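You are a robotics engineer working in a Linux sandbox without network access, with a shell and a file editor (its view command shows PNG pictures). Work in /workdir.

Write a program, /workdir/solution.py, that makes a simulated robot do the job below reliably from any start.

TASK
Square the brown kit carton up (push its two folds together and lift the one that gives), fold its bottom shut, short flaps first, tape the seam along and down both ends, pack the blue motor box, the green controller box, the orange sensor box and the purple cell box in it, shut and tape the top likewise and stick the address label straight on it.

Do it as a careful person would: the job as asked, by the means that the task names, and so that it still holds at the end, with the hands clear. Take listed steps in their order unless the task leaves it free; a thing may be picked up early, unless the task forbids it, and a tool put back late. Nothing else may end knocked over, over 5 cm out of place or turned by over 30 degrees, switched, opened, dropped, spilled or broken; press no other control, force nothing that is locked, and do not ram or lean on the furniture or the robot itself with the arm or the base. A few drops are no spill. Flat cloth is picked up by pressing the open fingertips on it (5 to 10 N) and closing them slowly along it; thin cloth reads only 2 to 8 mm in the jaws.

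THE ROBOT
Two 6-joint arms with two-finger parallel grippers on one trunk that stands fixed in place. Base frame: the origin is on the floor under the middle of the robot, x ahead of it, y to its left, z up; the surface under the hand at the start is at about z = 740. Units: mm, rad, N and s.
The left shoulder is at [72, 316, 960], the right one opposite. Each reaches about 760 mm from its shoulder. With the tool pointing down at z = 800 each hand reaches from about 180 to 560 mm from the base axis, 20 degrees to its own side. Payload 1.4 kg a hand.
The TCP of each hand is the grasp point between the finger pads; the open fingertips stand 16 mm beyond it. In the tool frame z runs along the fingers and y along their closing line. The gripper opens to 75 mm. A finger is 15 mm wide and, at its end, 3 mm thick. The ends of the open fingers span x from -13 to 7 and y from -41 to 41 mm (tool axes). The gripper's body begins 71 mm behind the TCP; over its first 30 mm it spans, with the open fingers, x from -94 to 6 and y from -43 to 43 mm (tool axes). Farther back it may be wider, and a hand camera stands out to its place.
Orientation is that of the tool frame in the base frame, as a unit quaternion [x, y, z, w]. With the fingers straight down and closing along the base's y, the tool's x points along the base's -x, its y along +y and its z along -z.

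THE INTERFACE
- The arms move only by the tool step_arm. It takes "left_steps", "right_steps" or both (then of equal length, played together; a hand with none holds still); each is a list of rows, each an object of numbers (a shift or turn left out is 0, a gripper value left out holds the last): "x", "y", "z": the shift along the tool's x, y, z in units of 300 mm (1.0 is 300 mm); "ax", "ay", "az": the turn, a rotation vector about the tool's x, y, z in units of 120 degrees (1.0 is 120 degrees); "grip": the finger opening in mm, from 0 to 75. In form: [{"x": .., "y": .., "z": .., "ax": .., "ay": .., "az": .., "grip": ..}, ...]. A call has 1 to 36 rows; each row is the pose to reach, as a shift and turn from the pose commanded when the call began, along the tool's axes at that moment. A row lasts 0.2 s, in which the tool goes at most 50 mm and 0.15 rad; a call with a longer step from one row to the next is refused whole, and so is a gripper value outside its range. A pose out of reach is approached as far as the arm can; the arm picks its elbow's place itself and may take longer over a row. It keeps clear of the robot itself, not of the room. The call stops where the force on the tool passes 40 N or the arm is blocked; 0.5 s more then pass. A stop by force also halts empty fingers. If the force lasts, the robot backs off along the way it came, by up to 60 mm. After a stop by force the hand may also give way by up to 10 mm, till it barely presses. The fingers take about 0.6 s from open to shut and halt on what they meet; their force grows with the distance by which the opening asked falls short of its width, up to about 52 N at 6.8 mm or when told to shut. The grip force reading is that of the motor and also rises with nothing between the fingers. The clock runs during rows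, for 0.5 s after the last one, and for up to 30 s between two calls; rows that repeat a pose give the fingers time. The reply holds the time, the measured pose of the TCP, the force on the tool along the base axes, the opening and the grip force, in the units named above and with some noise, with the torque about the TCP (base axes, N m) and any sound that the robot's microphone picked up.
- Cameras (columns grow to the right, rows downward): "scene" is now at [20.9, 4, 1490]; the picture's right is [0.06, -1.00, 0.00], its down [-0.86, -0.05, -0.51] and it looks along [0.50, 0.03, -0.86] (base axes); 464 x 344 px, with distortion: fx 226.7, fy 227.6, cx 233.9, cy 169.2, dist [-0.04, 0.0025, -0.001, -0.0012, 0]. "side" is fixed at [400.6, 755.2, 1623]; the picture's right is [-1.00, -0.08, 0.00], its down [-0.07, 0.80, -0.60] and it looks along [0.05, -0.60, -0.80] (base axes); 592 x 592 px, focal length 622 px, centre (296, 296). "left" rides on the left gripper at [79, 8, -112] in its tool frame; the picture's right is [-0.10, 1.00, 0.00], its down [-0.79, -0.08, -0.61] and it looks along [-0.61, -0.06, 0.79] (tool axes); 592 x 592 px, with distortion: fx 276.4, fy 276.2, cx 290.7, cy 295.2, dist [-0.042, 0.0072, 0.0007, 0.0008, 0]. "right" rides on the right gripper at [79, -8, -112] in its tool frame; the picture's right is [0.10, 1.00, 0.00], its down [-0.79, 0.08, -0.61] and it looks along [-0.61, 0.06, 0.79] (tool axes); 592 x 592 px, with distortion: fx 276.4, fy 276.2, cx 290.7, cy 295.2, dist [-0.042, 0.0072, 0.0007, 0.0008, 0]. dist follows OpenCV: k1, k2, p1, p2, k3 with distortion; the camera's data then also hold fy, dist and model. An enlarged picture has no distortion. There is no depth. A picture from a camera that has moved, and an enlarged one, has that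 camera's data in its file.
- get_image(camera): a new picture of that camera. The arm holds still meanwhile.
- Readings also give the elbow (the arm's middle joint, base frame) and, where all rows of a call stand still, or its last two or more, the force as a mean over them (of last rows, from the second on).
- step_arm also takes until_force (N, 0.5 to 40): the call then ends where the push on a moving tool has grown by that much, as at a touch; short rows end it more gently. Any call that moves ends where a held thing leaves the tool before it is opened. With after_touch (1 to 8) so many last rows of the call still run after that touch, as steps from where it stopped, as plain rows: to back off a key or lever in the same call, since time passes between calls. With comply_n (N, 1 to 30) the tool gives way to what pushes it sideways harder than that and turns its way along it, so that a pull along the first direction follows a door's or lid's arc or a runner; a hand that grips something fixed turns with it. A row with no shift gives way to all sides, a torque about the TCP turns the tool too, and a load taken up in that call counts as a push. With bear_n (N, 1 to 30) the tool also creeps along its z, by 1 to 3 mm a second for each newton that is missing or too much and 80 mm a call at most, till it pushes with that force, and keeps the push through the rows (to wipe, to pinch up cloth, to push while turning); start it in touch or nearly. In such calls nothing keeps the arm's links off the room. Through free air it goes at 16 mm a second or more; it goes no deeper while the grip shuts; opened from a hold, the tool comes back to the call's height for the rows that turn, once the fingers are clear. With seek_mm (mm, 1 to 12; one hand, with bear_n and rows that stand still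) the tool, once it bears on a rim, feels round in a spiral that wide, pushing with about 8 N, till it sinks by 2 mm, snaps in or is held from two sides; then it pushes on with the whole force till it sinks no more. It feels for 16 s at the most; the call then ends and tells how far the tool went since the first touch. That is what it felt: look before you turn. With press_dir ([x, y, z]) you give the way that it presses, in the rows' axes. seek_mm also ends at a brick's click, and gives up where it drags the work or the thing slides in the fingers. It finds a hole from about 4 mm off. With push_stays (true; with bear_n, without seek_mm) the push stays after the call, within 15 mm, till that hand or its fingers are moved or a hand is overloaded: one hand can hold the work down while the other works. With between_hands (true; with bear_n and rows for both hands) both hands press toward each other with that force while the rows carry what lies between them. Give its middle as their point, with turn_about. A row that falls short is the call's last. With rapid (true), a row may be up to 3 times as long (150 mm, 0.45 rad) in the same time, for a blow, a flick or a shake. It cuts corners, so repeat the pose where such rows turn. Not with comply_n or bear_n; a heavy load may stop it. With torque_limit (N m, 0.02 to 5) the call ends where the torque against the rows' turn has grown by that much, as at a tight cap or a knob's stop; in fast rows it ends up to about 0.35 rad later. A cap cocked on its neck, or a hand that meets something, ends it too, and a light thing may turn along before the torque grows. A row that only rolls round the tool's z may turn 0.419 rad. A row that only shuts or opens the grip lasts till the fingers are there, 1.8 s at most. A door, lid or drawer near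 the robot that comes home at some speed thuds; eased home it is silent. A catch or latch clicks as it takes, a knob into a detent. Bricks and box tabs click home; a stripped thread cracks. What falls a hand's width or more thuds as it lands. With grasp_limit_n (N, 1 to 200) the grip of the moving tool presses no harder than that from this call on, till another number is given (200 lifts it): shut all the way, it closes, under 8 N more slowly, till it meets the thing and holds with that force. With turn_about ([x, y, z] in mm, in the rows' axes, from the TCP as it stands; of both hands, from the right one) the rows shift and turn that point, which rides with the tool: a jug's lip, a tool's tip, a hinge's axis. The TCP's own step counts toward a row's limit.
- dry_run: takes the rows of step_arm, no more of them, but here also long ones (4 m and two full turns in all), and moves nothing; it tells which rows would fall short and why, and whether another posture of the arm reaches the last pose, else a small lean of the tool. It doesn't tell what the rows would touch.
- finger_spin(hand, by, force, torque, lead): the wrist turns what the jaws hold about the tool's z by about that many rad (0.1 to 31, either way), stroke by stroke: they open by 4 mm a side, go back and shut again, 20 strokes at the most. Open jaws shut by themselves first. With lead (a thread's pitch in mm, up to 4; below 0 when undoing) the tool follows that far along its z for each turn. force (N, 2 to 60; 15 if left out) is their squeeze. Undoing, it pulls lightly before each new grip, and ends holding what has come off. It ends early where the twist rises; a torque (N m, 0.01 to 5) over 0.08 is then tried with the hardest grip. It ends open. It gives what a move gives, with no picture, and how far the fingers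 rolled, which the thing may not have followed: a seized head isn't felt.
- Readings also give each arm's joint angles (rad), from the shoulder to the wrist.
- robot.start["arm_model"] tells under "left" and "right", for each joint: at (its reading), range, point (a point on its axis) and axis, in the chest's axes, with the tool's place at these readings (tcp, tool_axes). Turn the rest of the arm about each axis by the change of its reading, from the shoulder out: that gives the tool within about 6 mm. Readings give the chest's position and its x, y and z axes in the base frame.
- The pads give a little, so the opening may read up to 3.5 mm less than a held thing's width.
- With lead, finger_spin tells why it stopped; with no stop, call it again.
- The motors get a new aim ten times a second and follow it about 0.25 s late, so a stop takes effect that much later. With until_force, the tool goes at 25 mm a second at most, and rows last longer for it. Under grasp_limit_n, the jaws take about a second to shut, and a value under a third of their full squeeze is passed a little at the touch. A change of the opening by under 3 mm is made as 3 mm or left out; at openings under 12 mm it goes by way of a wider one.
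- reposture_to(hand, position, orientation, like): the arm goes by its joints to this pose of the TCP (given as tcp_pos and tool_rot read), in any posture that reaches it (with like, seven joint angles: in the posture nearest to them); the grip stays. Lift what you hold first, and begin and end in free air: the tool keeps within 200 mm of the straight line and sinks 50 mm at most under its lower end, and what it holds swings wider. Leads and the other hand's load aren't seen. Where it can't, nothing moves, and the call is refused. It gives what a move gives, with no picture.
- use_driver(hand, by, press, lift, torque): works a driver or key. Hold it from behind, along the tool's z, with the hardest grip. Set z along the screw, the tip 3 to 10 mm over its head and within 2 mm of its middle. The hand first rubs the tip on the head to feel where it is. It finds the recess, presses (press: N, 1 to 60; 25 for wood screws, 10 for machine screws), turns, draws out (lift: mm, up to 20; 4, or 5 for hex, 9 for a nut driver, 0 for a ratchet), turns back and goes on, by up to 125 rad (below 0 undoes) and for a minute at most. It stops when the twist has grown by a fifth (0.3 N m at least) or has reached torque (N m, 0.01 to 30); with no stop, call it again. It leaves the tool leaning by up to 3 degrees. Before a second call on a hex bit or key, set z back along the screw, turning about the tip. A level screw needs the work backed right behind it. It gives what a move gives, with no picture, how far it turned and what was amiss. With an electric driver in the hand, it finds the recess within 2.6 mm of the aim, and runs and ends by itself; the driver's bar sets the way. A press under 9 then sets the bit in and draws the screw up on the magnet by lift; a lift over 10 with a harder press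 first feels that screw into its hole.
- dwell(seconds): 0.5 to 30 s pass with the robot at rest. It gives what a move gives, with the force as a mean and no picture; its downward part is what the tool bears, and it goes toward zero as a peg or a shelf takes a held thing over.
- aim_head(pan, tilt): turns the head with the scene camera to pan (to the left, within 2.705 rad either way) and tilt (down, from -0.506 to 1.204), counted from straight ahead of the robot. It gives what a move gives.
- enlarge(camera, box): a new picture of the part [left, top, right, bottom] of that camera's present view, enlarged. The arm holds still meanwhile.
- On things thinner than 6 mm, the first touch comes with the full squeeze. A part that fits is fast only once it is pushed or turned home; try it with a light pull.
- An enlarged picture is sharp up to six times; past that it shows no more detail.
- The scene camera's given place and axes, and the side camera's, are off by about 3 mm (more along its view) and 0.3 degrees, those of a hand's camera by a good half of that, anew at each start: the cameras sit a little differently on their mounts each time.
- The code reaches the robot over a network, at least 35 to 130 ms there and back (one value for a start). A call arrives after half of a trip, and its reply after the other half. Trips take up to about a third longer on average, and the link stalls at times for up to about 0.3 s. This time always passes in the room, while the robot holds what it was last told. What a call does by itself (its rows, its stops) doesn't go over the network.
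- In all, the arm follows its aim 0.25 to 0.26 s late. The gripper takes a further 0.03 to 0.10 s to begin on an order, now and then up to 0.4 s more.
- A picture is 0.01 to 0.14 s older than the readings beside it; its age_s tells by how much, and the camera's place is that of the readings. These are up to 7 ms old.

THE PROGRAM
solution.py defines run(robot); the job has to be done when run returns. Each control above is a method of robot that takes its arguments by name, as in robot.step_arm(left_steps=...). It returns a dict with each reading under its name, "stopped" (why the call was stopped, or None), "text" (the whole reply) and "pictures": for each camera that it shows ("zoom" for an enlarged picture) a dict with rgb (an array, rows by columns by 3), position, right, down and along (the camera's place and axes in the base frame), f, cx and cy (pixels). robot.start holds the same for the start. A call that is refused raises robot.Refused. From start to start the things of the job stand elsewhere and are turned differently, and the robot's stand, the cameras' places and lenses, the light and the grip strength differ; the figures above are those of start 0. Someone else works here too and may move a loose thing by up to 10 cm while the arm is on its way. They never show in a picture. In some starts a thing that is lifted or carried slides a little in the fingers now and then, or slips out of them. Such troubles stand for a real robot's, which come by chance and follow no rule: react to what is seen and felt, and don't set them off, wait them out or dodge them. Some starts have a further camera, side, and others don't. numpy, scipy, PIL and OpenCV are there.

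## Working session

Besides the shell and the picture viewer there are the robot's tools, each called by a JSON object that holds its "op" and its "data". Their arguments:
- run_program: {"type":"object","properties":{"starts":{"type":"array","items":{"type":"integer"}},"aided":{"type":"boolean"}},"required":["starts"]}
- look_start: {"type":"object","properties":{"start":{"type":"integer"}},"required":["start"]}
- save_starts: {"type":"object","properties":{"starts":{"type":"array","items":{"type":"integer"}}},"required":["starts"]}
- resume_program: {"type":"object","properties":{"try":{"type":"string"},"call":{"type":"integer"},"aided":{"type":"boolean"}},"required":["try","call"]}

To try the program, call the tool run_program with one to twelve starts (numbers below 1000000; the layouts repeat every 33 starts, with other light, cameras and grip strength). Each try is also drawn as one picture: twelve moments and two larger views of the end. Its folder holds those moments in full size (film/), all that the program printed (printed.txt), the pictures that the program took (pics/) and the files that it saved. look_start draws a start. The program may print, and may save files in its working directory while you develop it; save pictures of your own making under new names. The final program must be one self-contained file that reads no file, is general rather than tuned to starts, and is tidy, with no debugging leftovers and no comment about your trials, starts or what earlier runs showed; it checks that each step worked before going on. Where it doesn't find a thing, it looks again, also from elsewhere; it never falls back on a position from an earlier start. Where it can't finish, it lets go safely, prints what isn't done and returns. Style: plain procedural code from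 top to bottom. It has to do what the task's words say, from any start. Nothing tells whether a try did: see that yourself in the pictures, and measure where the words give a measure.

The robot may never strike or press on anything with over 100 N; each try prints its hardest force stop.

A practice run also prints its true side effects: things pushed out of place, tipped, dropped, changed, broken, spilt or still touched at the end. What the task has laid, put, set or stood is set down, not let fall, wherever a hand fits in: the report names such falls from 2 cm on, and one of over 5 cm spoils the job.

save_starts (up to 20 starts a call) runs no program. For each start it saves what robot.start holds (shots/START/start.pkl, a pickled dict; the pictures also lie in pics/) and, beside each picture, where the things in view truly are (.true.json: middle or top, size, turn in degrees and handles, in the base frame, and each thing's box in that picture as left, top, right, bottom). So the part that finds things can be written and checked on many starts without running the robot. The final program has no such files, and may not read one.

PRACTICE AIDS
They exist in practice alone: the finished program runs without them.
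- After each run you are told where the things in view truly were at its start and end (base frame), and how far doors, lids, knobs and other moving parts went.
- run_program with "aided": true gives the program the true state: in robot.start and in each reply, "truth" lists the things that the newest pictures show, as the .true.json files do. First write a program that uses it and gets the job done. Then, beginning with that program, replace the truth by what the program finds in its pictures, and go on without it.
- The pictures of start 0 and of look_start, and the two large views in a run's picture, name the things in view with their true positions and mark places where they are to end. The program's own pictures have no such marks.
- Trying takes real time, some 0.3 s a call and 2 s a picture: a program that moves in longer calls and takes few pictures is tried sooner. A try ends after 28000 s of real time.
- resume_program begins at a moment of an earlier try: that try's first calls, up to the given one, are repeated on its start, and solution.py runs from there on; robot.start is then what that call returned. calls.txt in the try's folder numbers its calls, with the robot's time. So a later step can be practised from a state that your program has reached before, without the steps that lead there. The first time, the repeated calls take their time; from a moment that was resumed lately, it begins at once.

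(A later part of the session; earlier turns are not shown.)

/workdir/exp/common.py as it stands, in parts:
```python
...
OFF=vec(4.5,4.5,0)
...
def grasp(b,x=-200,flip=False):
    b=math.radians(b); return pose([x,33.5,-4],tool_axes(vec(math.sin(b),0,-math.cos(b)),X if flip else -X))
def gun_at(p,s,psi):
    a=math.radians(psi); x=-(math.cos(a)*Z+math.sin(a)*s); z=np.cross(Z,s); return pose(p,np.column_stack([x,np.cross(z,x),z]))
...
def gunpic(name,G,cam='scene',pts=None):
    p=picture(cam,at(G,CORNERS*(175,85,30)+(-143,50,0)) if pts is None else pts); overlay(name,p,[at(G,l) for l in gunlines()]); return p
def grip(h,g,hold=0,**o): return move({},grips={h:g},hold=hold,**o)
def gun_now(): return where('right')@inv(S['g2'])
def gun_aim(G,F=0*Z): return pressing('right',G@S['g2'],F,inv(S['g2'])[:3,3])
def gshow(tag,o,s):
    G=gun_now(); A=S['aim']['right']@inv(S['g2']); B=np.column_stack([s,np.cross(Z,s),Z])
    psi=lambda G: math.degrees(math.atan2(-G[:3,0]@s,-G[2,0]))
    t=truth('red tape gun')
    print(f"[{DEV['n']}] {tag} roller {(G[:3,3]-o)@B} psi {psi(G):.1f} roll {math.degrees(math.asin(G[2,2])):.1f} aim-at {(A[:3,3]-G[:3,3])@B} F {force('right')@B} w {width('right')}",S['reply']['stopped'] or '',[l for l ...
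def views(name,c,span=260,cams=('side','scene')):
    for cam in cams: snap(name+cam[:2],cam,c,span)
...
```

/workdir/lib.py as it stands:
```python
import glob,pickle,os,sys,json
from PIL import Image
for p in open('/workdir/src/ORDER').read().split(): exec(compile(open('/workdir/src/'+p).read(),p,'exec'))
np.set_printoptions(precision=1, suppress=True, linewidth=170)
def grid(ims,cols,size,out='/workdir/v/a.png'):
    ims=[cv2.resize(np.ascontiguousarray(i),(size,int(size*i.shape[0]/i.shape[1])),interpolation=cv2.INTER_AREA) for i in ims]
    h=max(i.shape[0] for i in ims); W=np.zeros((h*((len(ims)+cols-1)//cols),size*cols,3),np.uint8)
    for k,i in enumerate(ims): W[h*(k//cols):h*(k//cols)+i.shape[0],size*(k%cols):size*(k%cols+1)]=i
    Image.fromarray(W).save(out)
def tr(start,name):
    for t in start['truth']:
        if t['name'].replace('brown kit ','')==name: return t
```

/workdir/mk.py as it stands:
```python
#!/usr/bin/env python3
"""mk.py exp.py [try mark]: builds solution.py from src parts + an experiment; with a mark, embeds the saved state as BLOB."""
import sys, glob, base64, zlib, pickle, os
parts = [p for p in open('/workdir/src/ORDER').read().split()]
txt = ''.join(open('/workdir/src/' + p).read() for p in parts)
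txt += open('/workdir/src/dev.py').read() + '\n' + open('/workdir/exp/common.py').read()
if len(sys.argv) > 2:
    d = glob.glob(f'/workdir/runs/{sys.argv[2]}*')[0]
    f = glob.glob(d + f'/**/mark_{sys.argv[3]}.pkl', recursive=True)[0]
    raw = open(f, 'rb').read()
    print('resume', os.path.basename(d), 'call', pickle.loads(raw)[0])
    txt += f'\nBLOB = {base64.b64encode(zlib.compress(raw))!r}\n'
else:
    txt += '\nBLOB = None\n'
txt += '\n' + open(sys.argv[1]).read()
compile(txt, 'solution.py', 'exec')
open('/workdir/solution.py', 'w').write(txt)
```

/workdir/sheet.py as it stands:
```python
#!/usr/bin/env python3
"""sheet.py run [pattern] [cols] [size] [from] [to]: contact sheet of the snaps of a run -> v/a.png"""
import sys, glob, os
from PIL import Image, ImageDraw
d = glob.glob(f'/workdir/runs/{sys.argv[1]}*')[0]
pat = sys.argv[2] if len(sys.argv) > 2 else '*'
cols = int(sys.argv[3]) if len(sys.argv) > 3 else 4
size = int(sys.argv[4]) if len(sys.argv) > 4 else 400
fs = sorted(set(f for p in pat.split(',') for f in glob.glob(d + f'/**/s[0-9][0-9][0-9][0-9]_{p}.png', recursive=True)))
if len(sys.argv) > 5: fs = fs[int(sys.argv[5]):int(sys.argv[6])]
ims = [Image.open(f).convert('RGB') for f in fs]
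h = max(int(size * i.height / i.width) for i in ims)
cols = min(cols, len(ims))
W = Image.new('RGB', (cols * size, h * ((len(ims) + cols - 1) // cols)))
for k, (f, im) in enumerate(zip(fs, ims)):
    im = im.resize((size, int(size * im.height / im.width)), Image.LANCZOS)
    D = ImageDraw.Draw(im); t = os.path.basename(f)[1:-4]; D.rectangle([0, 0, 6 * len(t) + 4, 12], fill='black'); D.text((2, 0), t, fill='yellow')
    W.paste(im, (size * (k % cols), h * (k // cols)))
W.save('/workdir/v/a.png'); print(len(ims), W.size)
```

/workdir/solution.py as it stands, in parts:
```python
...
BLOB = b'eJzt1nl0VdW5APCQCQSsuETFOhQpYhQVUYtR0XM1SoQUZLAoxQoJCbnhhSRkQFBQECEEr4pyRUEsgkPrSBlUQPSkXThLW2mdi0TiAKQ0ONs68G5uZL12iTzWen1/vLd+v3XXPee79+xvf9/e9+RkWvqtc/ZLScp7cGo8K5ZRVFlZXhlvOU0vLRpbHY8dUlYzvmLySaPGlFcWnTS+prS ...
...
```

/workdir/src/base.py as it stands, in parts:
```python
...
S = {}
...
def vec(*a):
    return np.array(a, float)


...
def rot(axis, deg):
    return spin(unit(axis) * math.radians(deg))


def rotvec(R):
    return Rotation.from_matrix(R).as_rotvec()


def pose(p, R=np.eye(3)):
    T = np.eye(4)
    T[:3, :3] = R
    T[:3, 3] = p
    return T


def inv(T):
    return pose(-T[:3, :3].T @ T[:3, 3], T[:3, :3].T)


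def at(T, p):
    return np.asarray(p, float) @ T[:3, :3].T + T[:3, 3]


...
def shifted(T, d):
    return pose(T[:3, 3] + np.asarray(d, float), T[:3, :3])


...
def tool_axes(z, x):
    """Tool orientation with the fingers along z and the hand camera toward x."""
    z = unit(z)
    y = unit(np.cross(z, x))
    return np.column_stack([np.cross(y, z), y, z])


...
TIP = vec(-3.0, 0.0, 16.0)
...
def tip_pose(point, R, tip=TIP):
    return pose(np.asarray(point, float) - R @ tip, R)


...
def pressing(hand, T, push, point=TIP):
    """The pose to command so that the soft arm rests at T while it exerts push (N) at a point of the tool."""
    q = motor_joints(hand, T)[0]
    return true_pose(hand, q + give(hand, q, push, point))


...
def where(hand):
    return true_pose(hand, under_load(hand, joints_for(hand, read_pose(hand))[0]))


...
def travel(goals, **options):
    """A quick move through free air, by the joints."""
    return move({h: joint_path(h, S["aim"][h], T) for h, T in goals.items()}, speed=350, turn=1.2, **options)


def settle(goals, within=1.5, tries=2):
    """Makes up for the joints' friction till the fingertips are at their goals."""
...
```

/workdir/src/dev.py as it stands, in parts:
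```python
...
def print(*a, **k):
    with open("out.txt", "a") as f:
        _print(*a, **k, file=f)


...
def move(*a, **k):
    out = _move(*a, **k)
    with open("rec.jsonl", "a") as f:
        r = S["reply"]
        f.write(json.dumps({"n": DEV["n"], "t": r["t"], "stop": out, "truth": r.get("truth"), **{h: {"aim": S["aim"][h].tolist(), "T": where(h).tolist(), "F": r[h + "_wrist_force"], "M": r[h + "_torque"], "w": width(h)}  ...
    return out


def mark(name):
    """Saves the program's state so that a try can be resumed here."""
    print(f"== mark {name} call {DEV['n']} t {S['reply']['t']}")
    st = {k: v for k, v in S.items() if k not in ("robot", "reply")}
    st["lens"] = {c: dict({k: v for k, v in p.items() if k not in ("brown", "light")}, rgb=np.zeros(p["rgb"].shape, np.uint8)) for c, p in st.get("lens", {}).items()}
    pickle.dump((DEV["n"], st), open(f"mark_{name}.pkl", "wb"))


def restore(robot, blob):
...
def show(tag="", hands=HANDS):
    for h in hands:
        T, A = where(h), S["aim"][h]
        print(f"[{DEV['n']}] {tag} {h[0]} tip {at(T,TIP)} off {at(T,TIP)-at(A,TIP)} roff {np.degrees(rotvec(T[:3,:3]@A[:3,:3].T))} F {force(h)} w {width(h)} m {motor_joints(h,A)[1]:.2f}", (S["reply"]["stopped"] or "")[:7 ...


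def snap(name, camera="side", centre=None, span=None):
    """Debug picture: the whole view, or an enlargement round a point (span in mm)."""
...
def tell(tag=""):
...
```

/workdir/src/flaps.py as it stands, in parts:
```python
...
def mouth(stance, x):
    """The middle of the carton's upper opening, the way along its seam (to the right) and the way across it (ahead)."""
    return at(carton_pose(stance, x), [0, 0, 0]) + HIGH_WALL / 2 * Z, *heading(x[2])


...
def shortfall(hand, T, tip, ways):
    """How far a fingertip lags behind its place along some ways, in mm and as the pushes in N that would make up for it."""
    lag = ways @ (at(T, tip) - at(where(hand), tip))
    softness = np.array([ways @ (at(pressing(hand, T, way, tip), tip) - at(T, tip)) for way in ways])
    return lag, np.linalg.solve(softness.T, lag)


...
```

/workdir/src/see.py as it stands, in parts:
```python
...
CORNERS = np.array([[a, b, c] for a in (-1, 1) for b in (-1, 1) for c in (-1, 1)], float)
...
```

```bash
cd /workdir; cat > exp/t4.py <<'E'
def steer(G,F,ways,tol=6,speed=60,tries=3):
    P=inv(S['g2'])[:3,3]; ways=np.array(ways)
    for _ in range(tries):
        move({'right':gun_aim(G,F+S['extra']@S['B'])},speed=speed)
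        lag,need=shortfall('right',G@S['g2'],P,ways)
        S['extra']=np.clip(S['extra']+0.7*S['B']@(need@ways),-3,3)
        gshow('  steer %s'%S['extra'].round(1),S['e'],S['s'])
        if np.abs(lag).max()<tol: break
def run(robot):
    restore(robot,BLOB); x=vec(437,0,-88.3,90); o,u,w=mouth('bottom up',x); s=-u
    G2=pose(vec(423,-271,769)+OFF,rot(Z,60))@pose([141.5,-50.5,0])
    g2=grasp(-8,-198,True); T=G2@g2
    travel({'right':shifted(T,70*Z)},grips={'right':50})
    move({'right':T},speed=100); settle({'right':T}); show('at',['right'])
    grip('right',0); show('shut',['right'])
    g=inv(G2)@where('right'); print('g2',g[:3,3],np.degrees(rotvec(g[:3,:3]@g2[:3,:3].T))); S['g2']=g; S['G2']=G2
    S['load']['right']=(4.4,at(inv(S['g2']),[-112,42,-3]))
    move({'right':shifted(T,110*Z)},speed=100); show('lifted',['right'])
    e=o+113.5*u+2*Z; f=e+227*s; S['e']=e; S['s']=s; S['B']=np.array([s,w,Z]); S['extra']=np.zeros(3)
    def G(d,h,psi): return gun_at(e+d*s+h*Z,s,psi)
    travel({'right':gun_aim(G(-55,-40,0))},hold=2); gshow('near',e,s)
    gunpic('near',gun_now()); gunpic('hand',gun_now(),'right',at(gun_now(),CORNERS*(70,70,25)+(-150,50,0)))
    steer(G(-25,-58,0),0*Z,[w,Z],4)
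    move({'right':gun_aim(G(-8,-58,0),4*s+S['extra']@S['B'])},speed=50); gshow('wall',e,s)
    steer(G(-8,-15,0),3*s+1.5*Z,[w,Z]); views('up',e,cams=('scene',))
    steer(G(-2,24,0),1.5*s+1.5*Z,[w,Z],8); views('high',e)
    steer(G(20,22,0),1.5*s+.5*Z,[s,w,Z],10)
    S['extra'][2]=0
    steer(G(22,12,0),1.5*s-8*Z,[s,w],10); views('over',e); tell()
    steer(G(115,12,0),1.5*s-8*Z,[s,w],10); tell()
    mark('along')
    R=tool_axes(-math.sin(math.radians(60))*s-0.5*Z,s)@rot(Z,270); T=tip_pose(o+90*s+66*w+3*Z,R)
    L=where('left'); move({'left':[L,shifted(L,25*Z+15*s)]},speed=100); tell('free')
    travel({'left':shifted(T,35*Z)},grips={'left':0}); views('free',e+100*s,330,('side',)); tell()
    move({'left':[T,pressing('left',T,-12*Z)]},speed=80); show('hold',['left'])
    def G(d,h,psi): return gun_at(f+d*s+h*Z,s,psi)
    def look(n):
        gshow(n,f,s); snap(n,'side',f,330); snap(n,'left'); tell()
    steer(G(-20,12,0),1.5*s-7*Z,[s,w],10); look('top')
    mark('top')
    steer(G(-10,14,0),1.5*s,[s,w,Z],10); steer(G(60,12,0),1.5*s,[s,w,Z],10); look('out')
    mark('out')
    steer(G(62,-20,0),1.5*s-0.7*Z,[s,w,Z],10); look('d20')
    steer(G(52,-45,0),1*s-1.5*Z,[s,w,Z],10); look('d45')
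    mark('off')
E
./mk.py exp/t4.py 061 held; ./dry.py -v | uniq -f1 | head -50
```

```text
resume 061_start45 call 171
172 r m 0.29 q [-30.   3. 110.  72.  91. -18.]
173 r m 0.11 q [ -7.  27. 105.  55.  97. 112.]
174 r m 0.11 q [ -7.  36. 110.  41.  97. 112.]
g2 [-197.9   33.3   -4. ] [-0.1 -0.  -0. ]
176 r m 0.12 q [ -7.  32. 108.  44.  95. 111.]
177 r m 0.25 q [ -5.  20. 103.  54.  96. 104.]
178 r m 0.48 q [ 22. -15. 147. -57. 110.  -4.]
179 r m 0.42 q [ 28.  -8. 148. -64. 116.  -6.]
180 r m 0.44 q [ 28.  -8. 148. -63. 116.  -6.]
181 r m 0.46 q [ 28.  -7. 148. -61. 117.  -6.]
182 r m 0.43 q [ 32.  -6. 146. -63. 117.  -0.]
183 r m 0.47 q [ 32.  -7. 145. -61. 117.  -1.]
184 r m 0.57 q [ 32. -13. 139. -55. 117.  -1.]
186 r m 0.64 q [ 32. -14. 137. -51. 118.  -2.]
187 r m 0.75 q [ 32. -15. 132. -44. 119.  -4.]
189 r m 0.76 q [ 34. -14. 132. -44. 121.  -4.]
190 r m 0.77 q [ 36. -12. 131. -44. 124.  -6.]
191 r m 0.77 q [ 36. -12. 131. -43. 124.  -6.]
192 r m 0.71 q [ 36.  -9. 135. -37. 125.  -7.]
193 r m 0.71 q [ 37.  -9. 134. -38. 125.  -7.]
194 r m 0.71 q [ 49.   5. 122. -42. 137. -10.]
195 l m 0.55 q [ 18.  26.  94.  57.  58. -67.]
196 l m 0.39 q [ 7. 43. 69. 51. 32. 14.]
197 l m 0.42 q [ 7. 43. 71. 49. 32. 14.]
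198 r m 0.57 q [ 58.  20. 103. -44. 145. -12.]
199 r m 0.58 q [ 58.  20. 103. -45. 145. -12.]
200 r m 0.57 q [ 58.  20. 100. -47. 145. -12.]
201 r m 0.56 q [ 59.  20. 100. -45. 146. -13.]
202 r m 0.48 q [ 63.  33.  81. -41. 150. -16.]
205 r m 0.48 q [ 63.  36.  85. -46. 151. -16.]
206 r m 0.47 q [ 63.  36.  91. -50. 151. -17.]
207 r m 0.48 q [ 63.  36.  91. -51. 150. -16.]
dry ok, t 45
```

{"op": "resume_program", "data": {"try": "061_start45", "call": 171, "aided": true}}

```text
start 45: the program ran to its end; ended at 257 s after 47 calls; force stops 0; side effects: kit carton back bottom is still touched; camp gun is still touched; picture: runs/065_start45/film.png
truly, at the start (base frame, mm): brown kit carton middle [479.0, 34.0, 742.0], turned -90.0 degrees; blue motor box middle [431.0, 501.0, 762.0], turned -42.0 degrees; brown kit carton inside top [435.0, 34.0, 818.0], turned -90.0 degrees; green controller box middle [499.0, 429.0, 759.0], turned -49.0 degrees; orange sensor box middle [354.0, 425.0, 760.0], turned -51.0 degrees; purple cell box middle [424.0, 353.0, 759.0], turned -40.0 degrees; address label middle [529.0, -450.0, 815.0], turned -90.0 degrees; red tape gun middle [476.0, -295.0, 769.0], turned 0.0 degrees; label feeder middle [555.0, -450.0, 777.0], turned -90.0 degrees; brown kit carton right bottom flap middle [394.0, -151.0, 744.0], turned to -0.0 degrees (shut 90.0, open 0.0); order board middle [425.0, 425.0, 744.0], turned -45.0 degrees; brown kit carton back bottom flap middle [390.0, -116.0, 751.0], turned to 0.0 degrees (shut 90.0, open 0.0); brown kit carton right wall middle [479.0, -151.0, 744.0], turned to 2.0 degrees (shut 90.0, open 0.0); brown kit carton back wall middle [479.0, -116.0, 751.0], turned to 178.0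 degrees (shut 90.0, open 0.0); brown kit carton back top flap middle [568.0, -116.0, 751.0], turned to 0.0 degrees (shut 90.0, open 0.0)
truly, at the end (base frame, mm): brown kit carton middle [352.0, 10.0, 866.0], turned -93.0 degrees; blue motor box middle [431.0, 501.0, 762.0], turned -42.0 degrees; brown kit carton inside top [429.0, 6.0, 911.0], turned -93.0 degrees; green controller box middle [499.0, 429.0, 759.0], turned -49.0 degrees; orange sensor box middle [354.0, 425.0, 760.0], turned -51.0 degrees; purple cell box middle [424.0, 353.0, 759.0], turned -40.0 degrees; address label middle [529.0, -450.0, 815.0], turned -90.0 degrees; brown kit carton left bottom flap middle [432.0, 80.0, 907.0], turned to 99.8 degrees (shut 90.0, open 0.0); red tape gun middle [427.0, 114.0, 1021.0], turned 39.0 degrees; brown kit carton left wall middle [434.0, 117.0, 866.0], turned to 89.7 degrees (shut 90.0, open 0.0); brown kit carton back bottom flap middle [467.0, 4.0, 916.0], turned to 91.0 degrees (shut 90.0, open 0.0); brown kit carton back wall middle [505.0, 2.0, 866.0], turned to 90.3 degrees (shut 90.0, open 0.0); brown kit carton front bottom flap middle [390.0, 8.0, 917.0], turned to 90.9 degrees (shut 90.0, open 0.0); brown kit carton left top flap middle [434.0, 117.0, 782.0], turned to 1.2 degrees (shut 90.0, open 0.0); brown kit carton right bottom flap middle [425.0, -69.0, 906.0], turned to 100.6 degrees (shut 90.0, open 0.0); brown kit carton front top flap middle [354.0, 9.0, 778.0], turned to 2.9 degrees (shut 90.0, open 0.0)
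truly, parts that move: brown kit carton right bottom flap turns from 90 (shut) to 0 (open) degrees: -0 at the start, -0 to 100.7 on the way, 100.6 at the end; brown kit carton back bottom flap turns from 90 (shut) to 0 (open) degrees: 0 at the start, 0 to 91 on the way, 91 at the end; brown kit carton right wall turns from 90 (shut) to 0 (open) degrees: 2 at the start, 2 to 89.7 on the way, 89.7 at the end; brown kit carton back wall turns from 90 (shut) to 0 (open) degrees: 178 at the start, 90.3 to 178 on the way, 90.3 at the end; brown kit carton back top flap turns from 90 (shut) to 0 (open) degrees: 0 at the start, 0 to 1 on the way, 0.8 at the end; brown kit carton left bottom flap turns from 90 (shut) to 0 (open) degrees: 100.4 at the start, 99.5 to 100.4 on the way, 99.8 at the end; brown kit carton left wall turns from 90 (shut) to 0 (open) degrees: 88.4 at the start, 88.4 to 89.7 on the way, 89.7 at the end; brown kit carton front bottom flap turns from 90 (shut) to 0 (open) degrees: 90.7 at the start, 90.7 to 90.9 on the way, 90.9 at the end
```

```bash
cd /workdir; cat runs/065_start45/out.txt; ./sheet.py 065 '*' 4 380
```

```text
[176] at r tip [ 411.1 -328.3  748.2] off [3.4 2.1 2. ] roff [ 0.2 -0.3 -0.2] F [-0.1  1.   1.4] w 49.9 m 0.09 
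[177] shut r tip [ 409.3 -328.2  746.7] off [1.6 2.2 0.5] roff [ 0.2 -0.3 -0.2] F [1.8 0.8 0.9] w 21.9 m 0.09 
g2 [-199.    35.5   -6.8] [-0.2 -0.3 -0.2]
[178] lifted r tip [ 411.8 -326.8  856.7] off [ 0.4  1.6 -2.8] roff [0.3 0.1 0.2] F [-0.6 -0.3 -5.3] w 21.9 m 0.09 
[180] near roller [-52.8  -3.9 -36. ] psi -0.6 roll -0.8 aim-at [-2.2  3.9 -4. ] F [ 0.6 -1.3 -3.1] w 21.9  []
[183]   steer [ 0.   0.9 -1. ] roller [-22.8  -1.8 -53.1] psi -0.5 roll -0.7 aim-at [-2.2  1.8 -5. ] F [-0.4  0.1 -1.9] w 21.9  []
[184]   steer [ 0.   1.4 -1.6] roller [-22.4  -1.6 -54.3] psi -0.4 roll -0.5 aim-at [-5.   3.  -7.1] F [-1.9  0.5 -1.4] w 21.9  []
[185] wall roller [ -3.7  -0.4 -57.4] psi -1.7 roll -0.1 aim-at [38.2 -1.2 15.1] F [-3.8  1.2 -0.8] w 21.9  []
[186]   steer [ 0.   1.3 -2.8] roller [  9.8 -11.4   4.5] psi -4.3 roll -3.2 aim-at [18.7  2.4  5.8] F [-1.  -0.9 -4.7] w 21.9  []
[187]   steer [ 0.  3. -3.] roller [25.4 -8.7  7.7] psi -5.9 roll -3.6 aim-at [ -1.8   7.1 -11.9] F [-0.4  0.6 -1.9] w 21.9  []
[188]   steer [ 0.  3. -3.] roller [ 24.8 -11.2  10. ] psi -6.1 roll -4.1 aim-at [ 0.7  2.  -3.5] F [-0.3  0.4 -2.3] w 21.9  []
[191]   steer [ 0.   1.  -2.6] roller [ 15.5 -11.2  37.4] psi -3.8 roll -3.0 aim-at [-1.5  3.5 -2.1] F [-0.3  1.9 -7.7] w 21.9  []
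[192]   steer [-0.   0.1 -2.4] roller [12.4 -4.7 29.6] psi -2.8 roll -1.2 aim-at [ 0.   4.8 -4. ] F [ 0.8 -1.9 -2.6] w 21.9  []
[195]   steer [-1.1 -0.4 -0.9] roller [30.7  6.6 11.5] psi -1.1 roll 1.6 aim-at [-1.3  2.1 -1.8] F [-3.5  3.8 -5.7] w 21.9  []
[196]   steer [-1.6 -1.   0.1] roller [24.2  3.2 15.5] psi -0.3 roll 0.9 aim-at [-2.   0.6  1.5] F [-1.1  3.9 -6.1] w 21.9  []
[197]   steer [-1.5 -0.3  0. ] roller [17.7  4.6 11.4] psi 0.5 roll 0.8 aim-at [-41.7  53.8 -78.9] F [-1.1  1.8  5.7] w 21.9  ['heard: rip']
[199]  carton ([352.0, 10.0, 866.0], -93.0, 90) bbf=91.0 bw=90.3 fbf=90.9 lbf=99.6 ltf=1.2 lw=89.7 rbf=100.5
[200]   steer [-0.8 -0.5  0. ] roller [102.7   0.2  11.3] psi 1.4 roll 0.5 aim-at [-37.   40.5 -71. ] F [-3.2  0.5  3.2] w 21.9  ['heard: rip']
[201]   steer [-0.5 -0.5  0. ] roller [108.1   0.5  11.3] psi 0.6 roll 0.4 aim-at [-33.5  39.3 -69.4] F [ 0.4 -1.2  4.2] w 21.9  ['heard: rip']
[201]  carton ([352.0, 10.0, 866.0], -93.0, 90) bbf=91.0 bw=90.3 fbf=90.9 lbf=99.9 ltf=1.2 lw=89.7 rbf=100.7
== mark along call 201 t 238.3
[202] free carton ([352.0, 10.0, 866.0], -93.0, 90) bbf=91.0 btf=1.0 bw=90.3 fbf=90.9 lbf=99.9 ltf=1.2 lw=89.7 rbf=100.7
[204]  carton ([352.0, 10.0, 866.0], -93.0, 90) bbf=91.0 btf=1.0 bw=90.3 fbf=90.9 lbf=99.9 ltf=1.2 lw=89.7 rbf=100.7
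[205] hold l tip [497.9  90.2 921.1] off [  8.3 -22.4  68.4] roff [-11.   -3.7  -0.8] F [-2.2  1.3 11. ] w 0.0 m 0.49 
[206]   steer [-0.7 -0.   0. ] roller [210.2   2.3  11.2] psi -1.1 roll 0.3 aim-at [-32.3  23.9 -59.1] F [-3.9  1.4  1.8] w 21.9  ['heard: rip, rip']
[206] top roller [-16.8   2.3  11.2] psi -1.1 roll 0.3 aim-at [-32.3  23.9 -59.1] F [-3.9  1.4  1.8] w 21.9  ['heard: rip, rip']
[208]  carton ([352.0, 10.0, 866.0], -93.0, 90) bbf=91.0 bw=90.3 fbf=90.9 ftf=3.0 lbf=99.9 ltf=1.2 lw=89.7 rbf=100.7
== mark top call 208 t 248.2
[209]   steer [-1.  -0.2 -0.3] roller [226.9  -2.2  22.3] psi -2.6 roll -0.9 aim-at [ 2.   2.1 -2.7] F [-2.4  1.5 -5. ] w 21.9  []
[210]   steer [-1.2 -0.  -0.7] roller [293.5  -0.6  19.7] psi -2.1 roll -0.5 aim-at [-1.4  2.2 -7.9] F [-2.6  1.6 -3.9] w 21.9  []
[210] out roller [66.5 -0.6 19.7] psi -2.1 roll -0.5 aim-at [-1.4  2.2 -7.9] F [-2.6  1.6 -3.9] w 21.9  []
[212]  carton ([352.0, 10.0, 866.0], -93.0, 90) bbf=91.0 bw=90.3 fbf=90.9 ftf=2.9 lbf=99.9 ltf=1.2 lw=89.7 rbf=100.7
== mark out call 212 t 252.5
[213]   steer [-1.   0.3 -0.7] roller [286.1   2.1 -23.1] psi 0.8 roll 0.7 aim-at [-1.   2.  -9.4] F [ 0.1  0.4 -2.6] w 21.9  []
[213] d20 roller [ 59.1   2.1 -23.1] psi 0.8 roll 0.7 aim-at [-1.   2.  -9.4] F [ 0.1  0.4 -2.6] w 21.9  []
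[215]  carton ([352.0, 10.0, 866.0], -93.0, 90) bbf=91.0 bw=90.3 fbf=90.9 ftf=2.9 lbf=99.8 lw=89.7 rbf=100.7 rw=89.7
[216]   steer [-1.2  0.6 -1. ] roller [285.1   0.4 -40.2] psi -0.9 roll -0.4 aim-at [-20.7   5.1 -25.8] F [-3.7  2.  -2.3] w 21.9  []
[216] d45 roller [ 58.1   0.4 -40.2] psi -0.9 roll -0.4 aim-at [-20.7   5.1 -25.8] F [-3.7  2.  -2.3] w 21.9  []
[218]  carton ([352.0, 10.0, 866.0], -93.0, 90) bbf=91.0 bw=90.3 fbf=90.9 ftf=2.9 lbf=99.8 ltf=1.2 lw=89.7 rbf=100.6
== mark off call 218 t 256.7
16 (1520, 1520)
```

View /workdir/v/a.png

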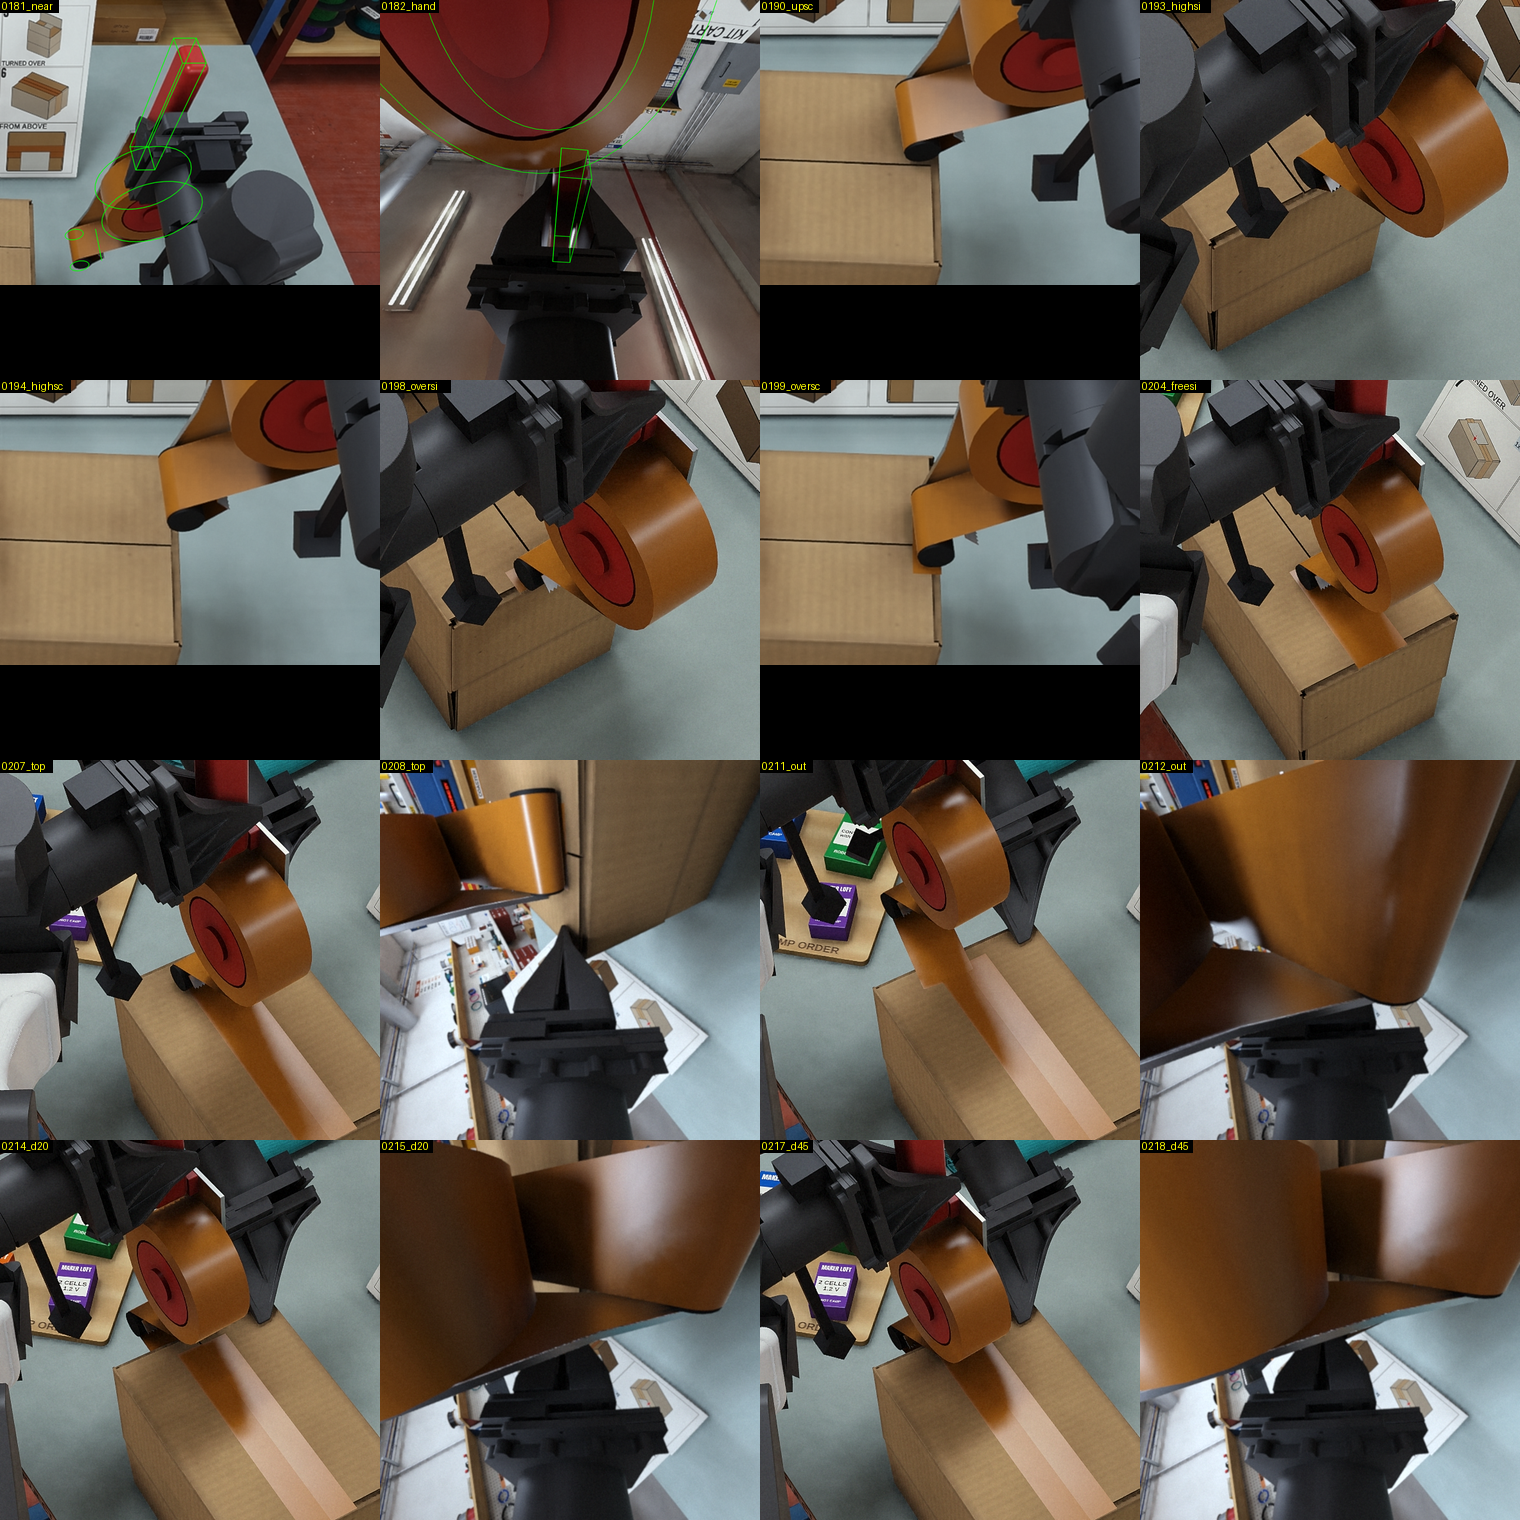

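```bash
cd /workdir; python3 - <<'E'
from lib import *
fs=[glob.glob(f'runs/065_start45/s0{n}_*')[0] for n in (211,217)]
grid([np.array(Image.open(f).convert('RGB')) for f in fs],2,750)
E
cat > exp/t5.py <<'E'
exec_steer=None
def run(robot):
    restore(robot,BLOB); e=S['e']; s=S['s']; w=np.cross(s,Z); f=e+227*s
    def G(d,h,psi): return gun_at(f+d*s+h*Z,s,psi)
    def go1(n,*a):
        move({'right':[gun_aim(g) for g in a]},speed=60,turn=0.5); gshow(n,f,s); snap(n,'side',f,300); tell()
    move({'right':gun_aim(G(60,12,0))},speed=60); go1('up',G(75,40,0)); snap('up','scene',f,300)
    go1('back',G(60,12,-20))
    go1('back2',G(60,0,-30))
    go1('back3',G(60,-15,-35))
    go1('away',G(70,50,-20)); snap('up','scene',f,300)
E
./mk.py exp/t5.py 065 off; ./dry.py
```

```text
resume 065_start45 call 218
dry ok, t 10
```

View /workdir/v/a.png

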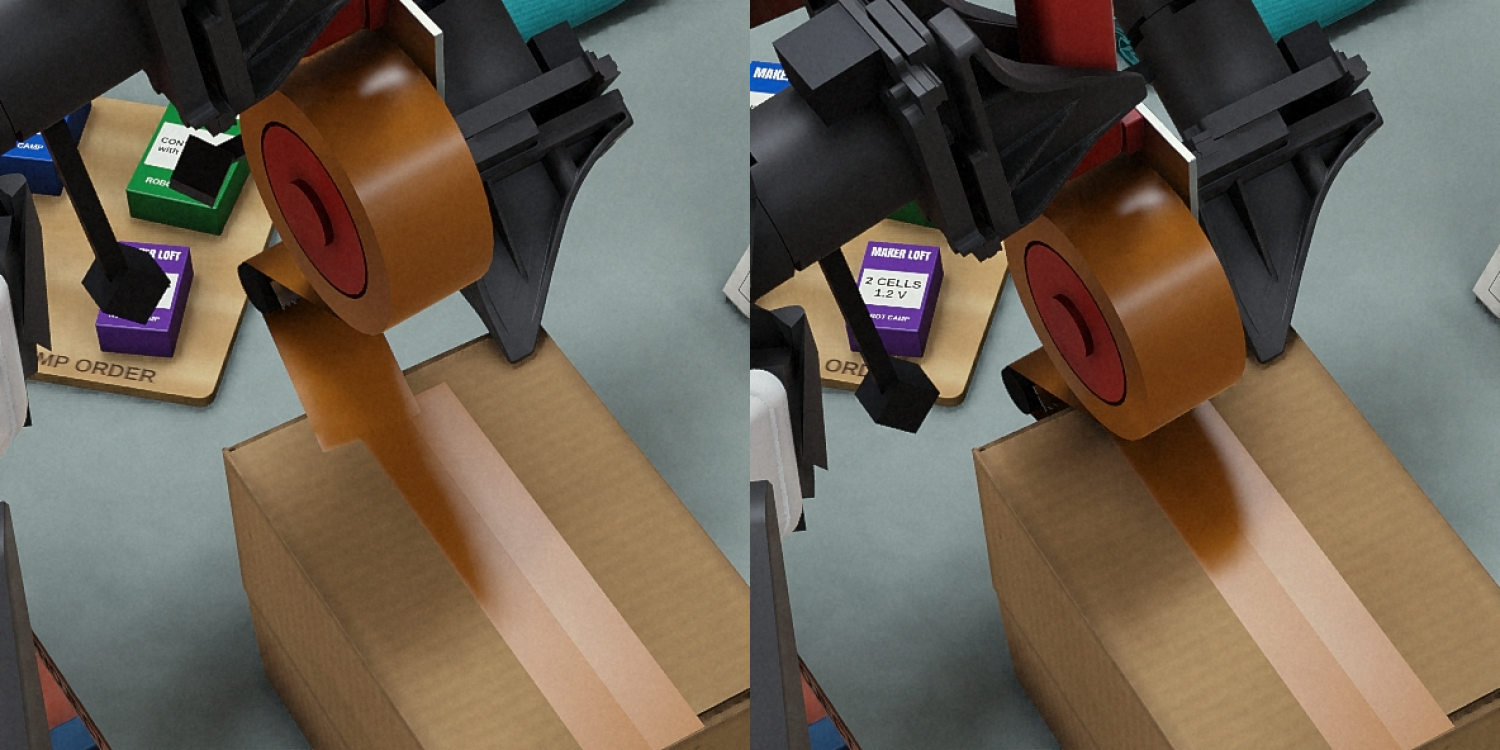

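{"op": "resume_program", "data": {"try": "065_start45", "call": 218, "aided": true}}

```text
start 45: the program ran to its end; ended at 271 s after 13 calls; force stops 0; side effects: kit carton back bottom is still touched; camp gun is still touched; picture: runs/066_start45/film.png
truly, at the start (base frame, mm): brown kit carton middle [479.0, 34.0, 742.0], turned -90.0 degrees; blue motor box middle [431.0, 501.0, 762.0], turned -42.0 degrees; brown kit carton inside top [435.0, 34.0, 818.0], turned -90.0 degrees; green controller box middle [499.0, 429.0, 759.0], turned -49.0 degrees; orange sensor box middle [354.0, 425.0, 760.0], turned -51.0 degrees; purple cell box middle [424.0, 353.0, 759.0], turned -40.0 degrees; address label middle [529.0, -450.0, 815.0], turned -90.0 degrees; red tape gun middle [476.0, -295.0, 769.0], turned 0.0 degrees; label feeder middle [555.0, -450.0, 777.0], turned -90.0 degrees; brown kit carton right bottom flap middle [394.0, -151.0, 744.0], turned to -0.0 degrees (shut 90.0, open 0.0); order board middle [425.0, 425.0, 744.0], turned -45.0 degrees; brown kit carton back bottom flap middle [390.0, -116.0, 751.0], turned to 0.0 degrees (shut 90.0, open 0.0); brown kit carton right wall middle [479.0, -151.0, 744.0], turned to 2.0 degrees (shut 90.0, open 0.0); brown kit carton back wall middle [479.0, -116.0, 751.0], turned to 178.0 degrees (shut 90.0, open 0.0); brown kit carton back top flap middle [568.0, -116.0, 751.0], turned to 0.0 degrees (shut 90.0, open 0.0)
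truly, at the end (base frame, mm): brown kit carton middle [352.0, 10.0, 866.0], turned -93.0 degrees; blue motor box middle [431.0, 501.0, 762.0], turned -42.0 degrees; brown kit carton inside top [429.0, 6.0, 911.0], turned -93.0 degrees; green controller box middle [499.0, 429.0, 759.0], turned -49.0 degrees; orange sensor box middle [354.0, 425.0, 760.0], turned -51.0 degrees; purple cell box middle [424.0, 353.0, 759.0], turned -40.0 degrees; address label middle [529.0, -450.0, 815.0], turned -90.0 degrees; brown kit carton left bottom flap middle [432.0, 80.0, 907.0], turned to 99.5 degrees (shut 90.0, open 0.0); red tape gun middle [432.0, 80.0, 1092.0], turned 86.0 degrees; brown kit carton left wall middle [434.0, 117.0, 866.0], turned to 89.7 degrees (shut 90.0, open 0.0); brown kit carton back bottom flap middle [467.0, 4.0, 916.0], turned to 90.9 degrees (shut 90.0, open 0.0); brown kit carton back wall middle [505.0, 2.0, 866.0], turned to 90.3 degrees (shut 90.0, open 0.0); brown kit carton front bottom flap middle [390.0, 8.0, 917.0], turned to 90.9 degrees (shut 90.0, open 0.0); brown kit carton left top flap middle [434.0, 117.0, 782.0], turned to 1.2 degrees (shut 90.0, open 0.0); brown kit carton right bottom flap middle [425.0, -69.0, 906.0], turned to 100.5 degrees (shut 90.0, open 0.0); brown kit carton front top flap middle [354.0, 9.0, 778.0], turned to 2.9 degrees (shut 90.0, open 0.0)
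truly, parts that move: brown kit carton right bottom flap turns from 90 (shut) to 0 (open) degrees: -0 at the start, -0 to 100.7 on the way, 100.5 at the end; brown kit carton back bottom flap turns from 90 (shut) to 0 (open) degrees: 0 at the start, 0 to 91 on the way, 90.9 at the end; brown kit carton right wall turns from 90 (shut) to 0 (open) degrees: 2 at the start, 2 to 89.7 on the way, 89.7 at the end; brown kit carton back wall turns from 90 (shut) to 0 (open) degrees: 178 at the start, 90.3 to 178 on the way, 90.3 at the end; brown kit carton back top flap turns from 90 (shut) to 0 (open) degrees: 0 at the start, 0 to 1 on the way, 0.8 at the end; brown kit carton left bottom flap turns from 90 (shut) to 0 (open) degrees: 100.4 at the start, 99.5 to 100.4 on the way, 99.5 at the end; brown kit carton left wall turns from 90 (shut) to 0 (open) degrees: 88.4 at the start, 88.4 to 89.7 on the way, 89.7 at the end; brown kit carton front bottom flap turns from 90 (shut) to 0 (open) degrees: 90.7 at the start, 90.7 to 90.9 on the way, 90.9 at the end
```

```bash
cd /workdir; cat runs/066_start45/out.txt; grep -o "heard[^|]*" runs/066_start45/log.txt; ./sheet.py 066 '*' 4 380
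```

```text
[220] up roller [75.6 -2.3 48.7] psi -1.3 roll -0.6 aim-at [-0.6  2.3 -8.8] F [-5.8  3.3 -6.7] w 21.9  ['heard: snap']
[221]  carton ([352.0, 10.0, 866.0], -93.0, 90) bbf=91.0 bw=90.3 fbf=90.9 ftf=2.9 lbf=99.7 ltf=1.2 lw=89.7 rbf=100.6
[223] back roller [61.7 -2.7 14.7] psi -20.7 roll -0.4 aim-at [-1.7  2.7 -2.8] F [ 4.7 -2.3 -4.9] w 21.9  []
[224]  carton ([352.0, 10.0, 866.0], -93.0, 90) bbf=90.9 bw=90.3 fbf=90.9 ftf=2.9 lbf=99.6 ltf=1.2 lw=89.7 rbf=100.6
[225] back2 roller [62.9 -1.7  4.2] psi -30.7 roll -0.2 aim-at [-2.9  1.8 -4.2] F [ 4.  -1.7 -3.8] w 21.9  []
[226]  carton ([352.0, 10.0, 866.0], -93.0, 90) bbf=90.9 bw=90.3 fbf=90.9 ftf=2.9 lbf=99.6 ltf=1.2 lw=89.7 rbf=100.5
[227] back3 roller [65.6 -5.4  6.3] psi -37.4 roll -1.5 aim-at [ -5.5   5.5 -21.3] F [ 3.4 -2.2 -3.2] w 21.9  []
[228]  carton ([352.0, 10.0, 866.0], -93.0, 90) bbf=90.9 bw=90.3 fbf=90.9 ftf=2.9 lbf=99.5 ltf=1.2 lw=89.7 rbf=100.5
[229] away roller [70.3 -2.5 58.4] psi -21.5 roll -0.6 aim-at [-0.3  2.5 -8.4] F [-1.1  1.5 -6.1] w 21.9  []
[230]  carton ([352.0, 10.0, 866.0], -93.0, 90) bbf=90.9 bw=90.3 fbf=90.9 ftf=2.9 lbf=99.5 ltf=1.2 lw=89.7 rbf=100.5
heard: snap
7 (1520, 760)
```

View /workdir/v/a.png

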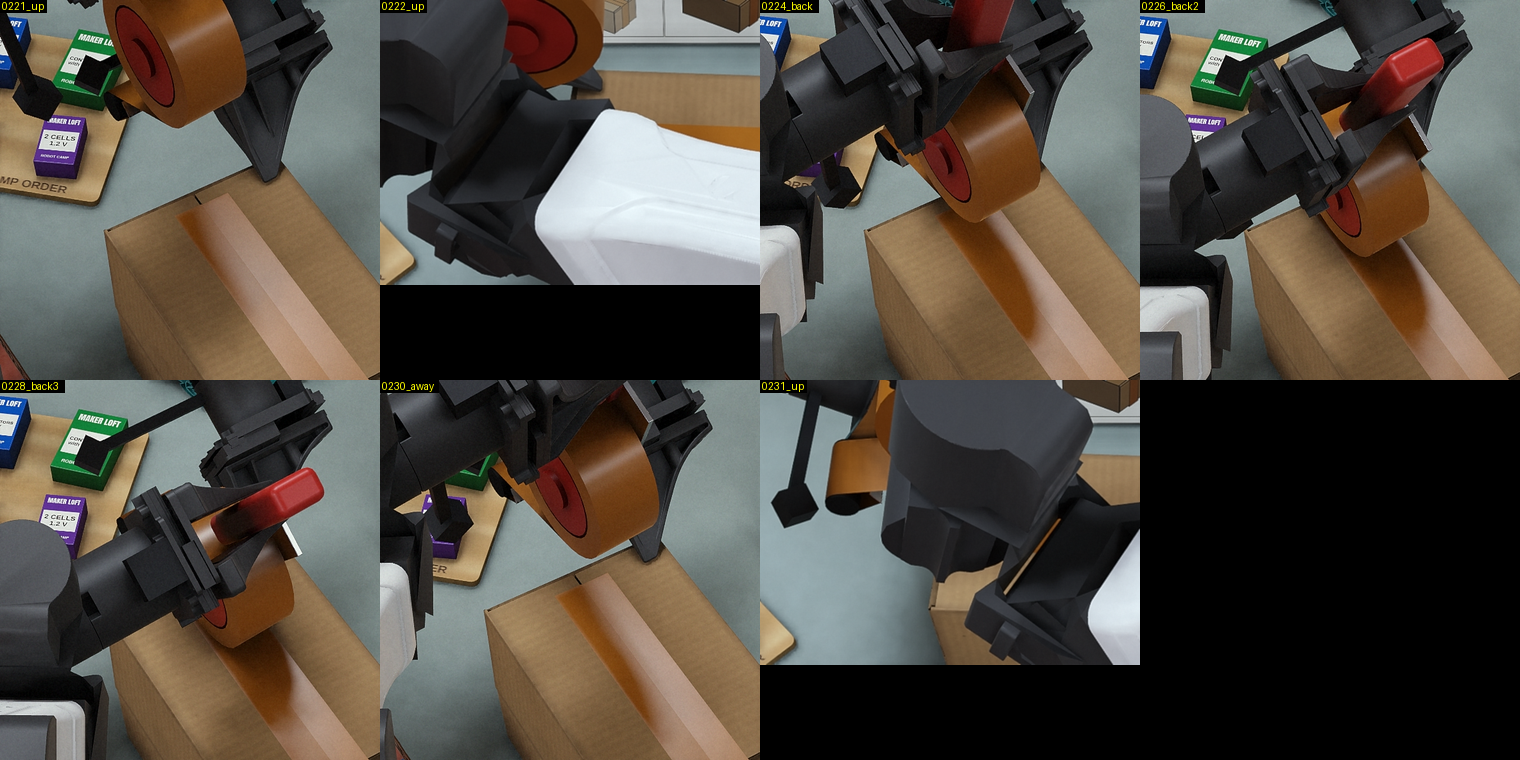

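```bash
cd /workdir; python3 - <<'E'
from lib import *
ims=[]
for r,n in (('063',181),('064',180),('065',181),('065',190),('064',186)):
    p=glob.glob(f'runs/{r}_start45/p0{n}_*')
    im=np.array(Image.open(glob.glob(f'runs/{r}_start45/s0{n}_*')[0]).convert('RGB')); h,w=im.shape[:2]
    ims.append(im[int(h*.62):,:int(w*.33)] if p else im)
grid(ims,5,310)
for r in ('063','064','065'):
    print(r)
    for l in open(f'runs/{r}_start45/rec.jsonl'):
        d=json.loads(l)
        if d['n']<192: print(d['n'],at(np.array(d['left']['T']),TIP),d['left']['F'],d['right']['F'])
E
```

```text
063
174 [444.9  72.  926.2] [2.5, -1.2, 18.7] [-1.2, 0.6, -0.5]
175 [444.9  72.  926.2] [1.6, -0.9, 18.0] [0.1, -1.1, 0.6]
176 [444.9  72.  926.3] [2.0, -0.6, 18.4] [1.3, -0.1, 0.5]
177 [444.9  72.  926.3] [2.4, -0.3, 18.7] [0.7, -0.1, 1.2]
178 [444.9  71.9 926.4] [1.8, -0.3, 19.4] [0.6, -0.1, -5.8]
180 [444.8  71.8 926.7] [1.7, -0.1, 18.1] [1.0, -1.9, -3.8]
185 [445.   72.3 926.9] [1.0, 0.7, 18.7] [-3.5, -9.7, -6.6]
188 [444.3  73.8 927.1] [1.2, -0.1, 17.8] [0.1, 0.7, -5.2]
191 [444.5  73.8 927. ] [1.0, -0.1, 17.9] [-3.0, -1.5, 8.4]
064
173 [444.9  72.  926.3] [2.9, -1.4, 18.4] [-3.9, 0.4, -0.1]
174 [444.9  72.  926.3] [1.6, -0.9, 17.9] [0.1, -0.7, 0.3]
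175 [444.9  72.  926.3] [2.0, -0.7, 18.3] [1.9, 0.1, 0.5]
176 [444.9  72.  926.3] [2.9, -0.1, 17.9] [1.9, 1.0, 1.0]
177 [444.9  72.  926.4] [1.6, -0.5, 19.4] [0.5, 0.5, -4.7]
179 [444.4  77.8 927.1] [0.4, 2.4, 18.9] [1.2, 1.0, -3.3]
183 [444.4  77.9 927.1] [0.7, 2.1, 18.8] [-3.1, -4.9, -3.5]
184 [444.4  77.9 927.1] [-0.1, 1.9, 19.2] [-0.1, -3.9, -5.1]
189 [444.4  77.8 927.2] [0.9, 1.4, 19.8] [-3.4, -2.3, -3.5]
065
173 [444.9  72.  926.3] [2.4, -1.0, 18.9] [3.0, -0.2, -0.5]
174 [444.9  72.  926.3] [1.5, -0.8, 18.0] [0.1, -0.9, 0.6]
175 [444.9  72.  926.4] [2.0, -0.6, 18.3] [1.7, 0.1, 1.0]
176 [444.9  72.  926.4] [2.3, -0.2, 18.7] [-0.1, 1.0, 1.4]
177 [444.9  71.9 926.4] [1.8, -0.7, 19.3] [1.8, 0.8, 0.9]
178 [444.9  71.9 926.5] [1.2, 0.2, 18.2] [-0.6, -0.3, -5.3]
180 [443.4  75.3 927. ] [0.8, 0.4, 19.0] [1.3, 0.6, -3.1]
183 [443.4  75.3 927. ] [1.1, 1.0, 18.5] [-0.1, -0.4, -1.9]
184 [443.4  75.3 927. ] [1.0, 1.2, 19.3] [-0.4, -1.9, -1.4]
185 [443.5  75.3 927. ] [1.3, 0.9, 18.8] [-1.1, -3.8, -0.8]
186 [443.5  75.3 927. ] [0.3, 0.8, 18.2] [0.9, -1.0, -4.7]
187 [443.5  75.3 926.9] [0.0, 0.6, 19.3] [-0.6, -0.4, -1.9]
188 [443.5  75.3 926.9] [0.7, 0.8, 18.7] [-0.4, -0.3, -2.3]
191 [443.5  75.3 926.9] [0.8, 1.3, 18.5] [-1.9, -0.4, -7.7]
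```

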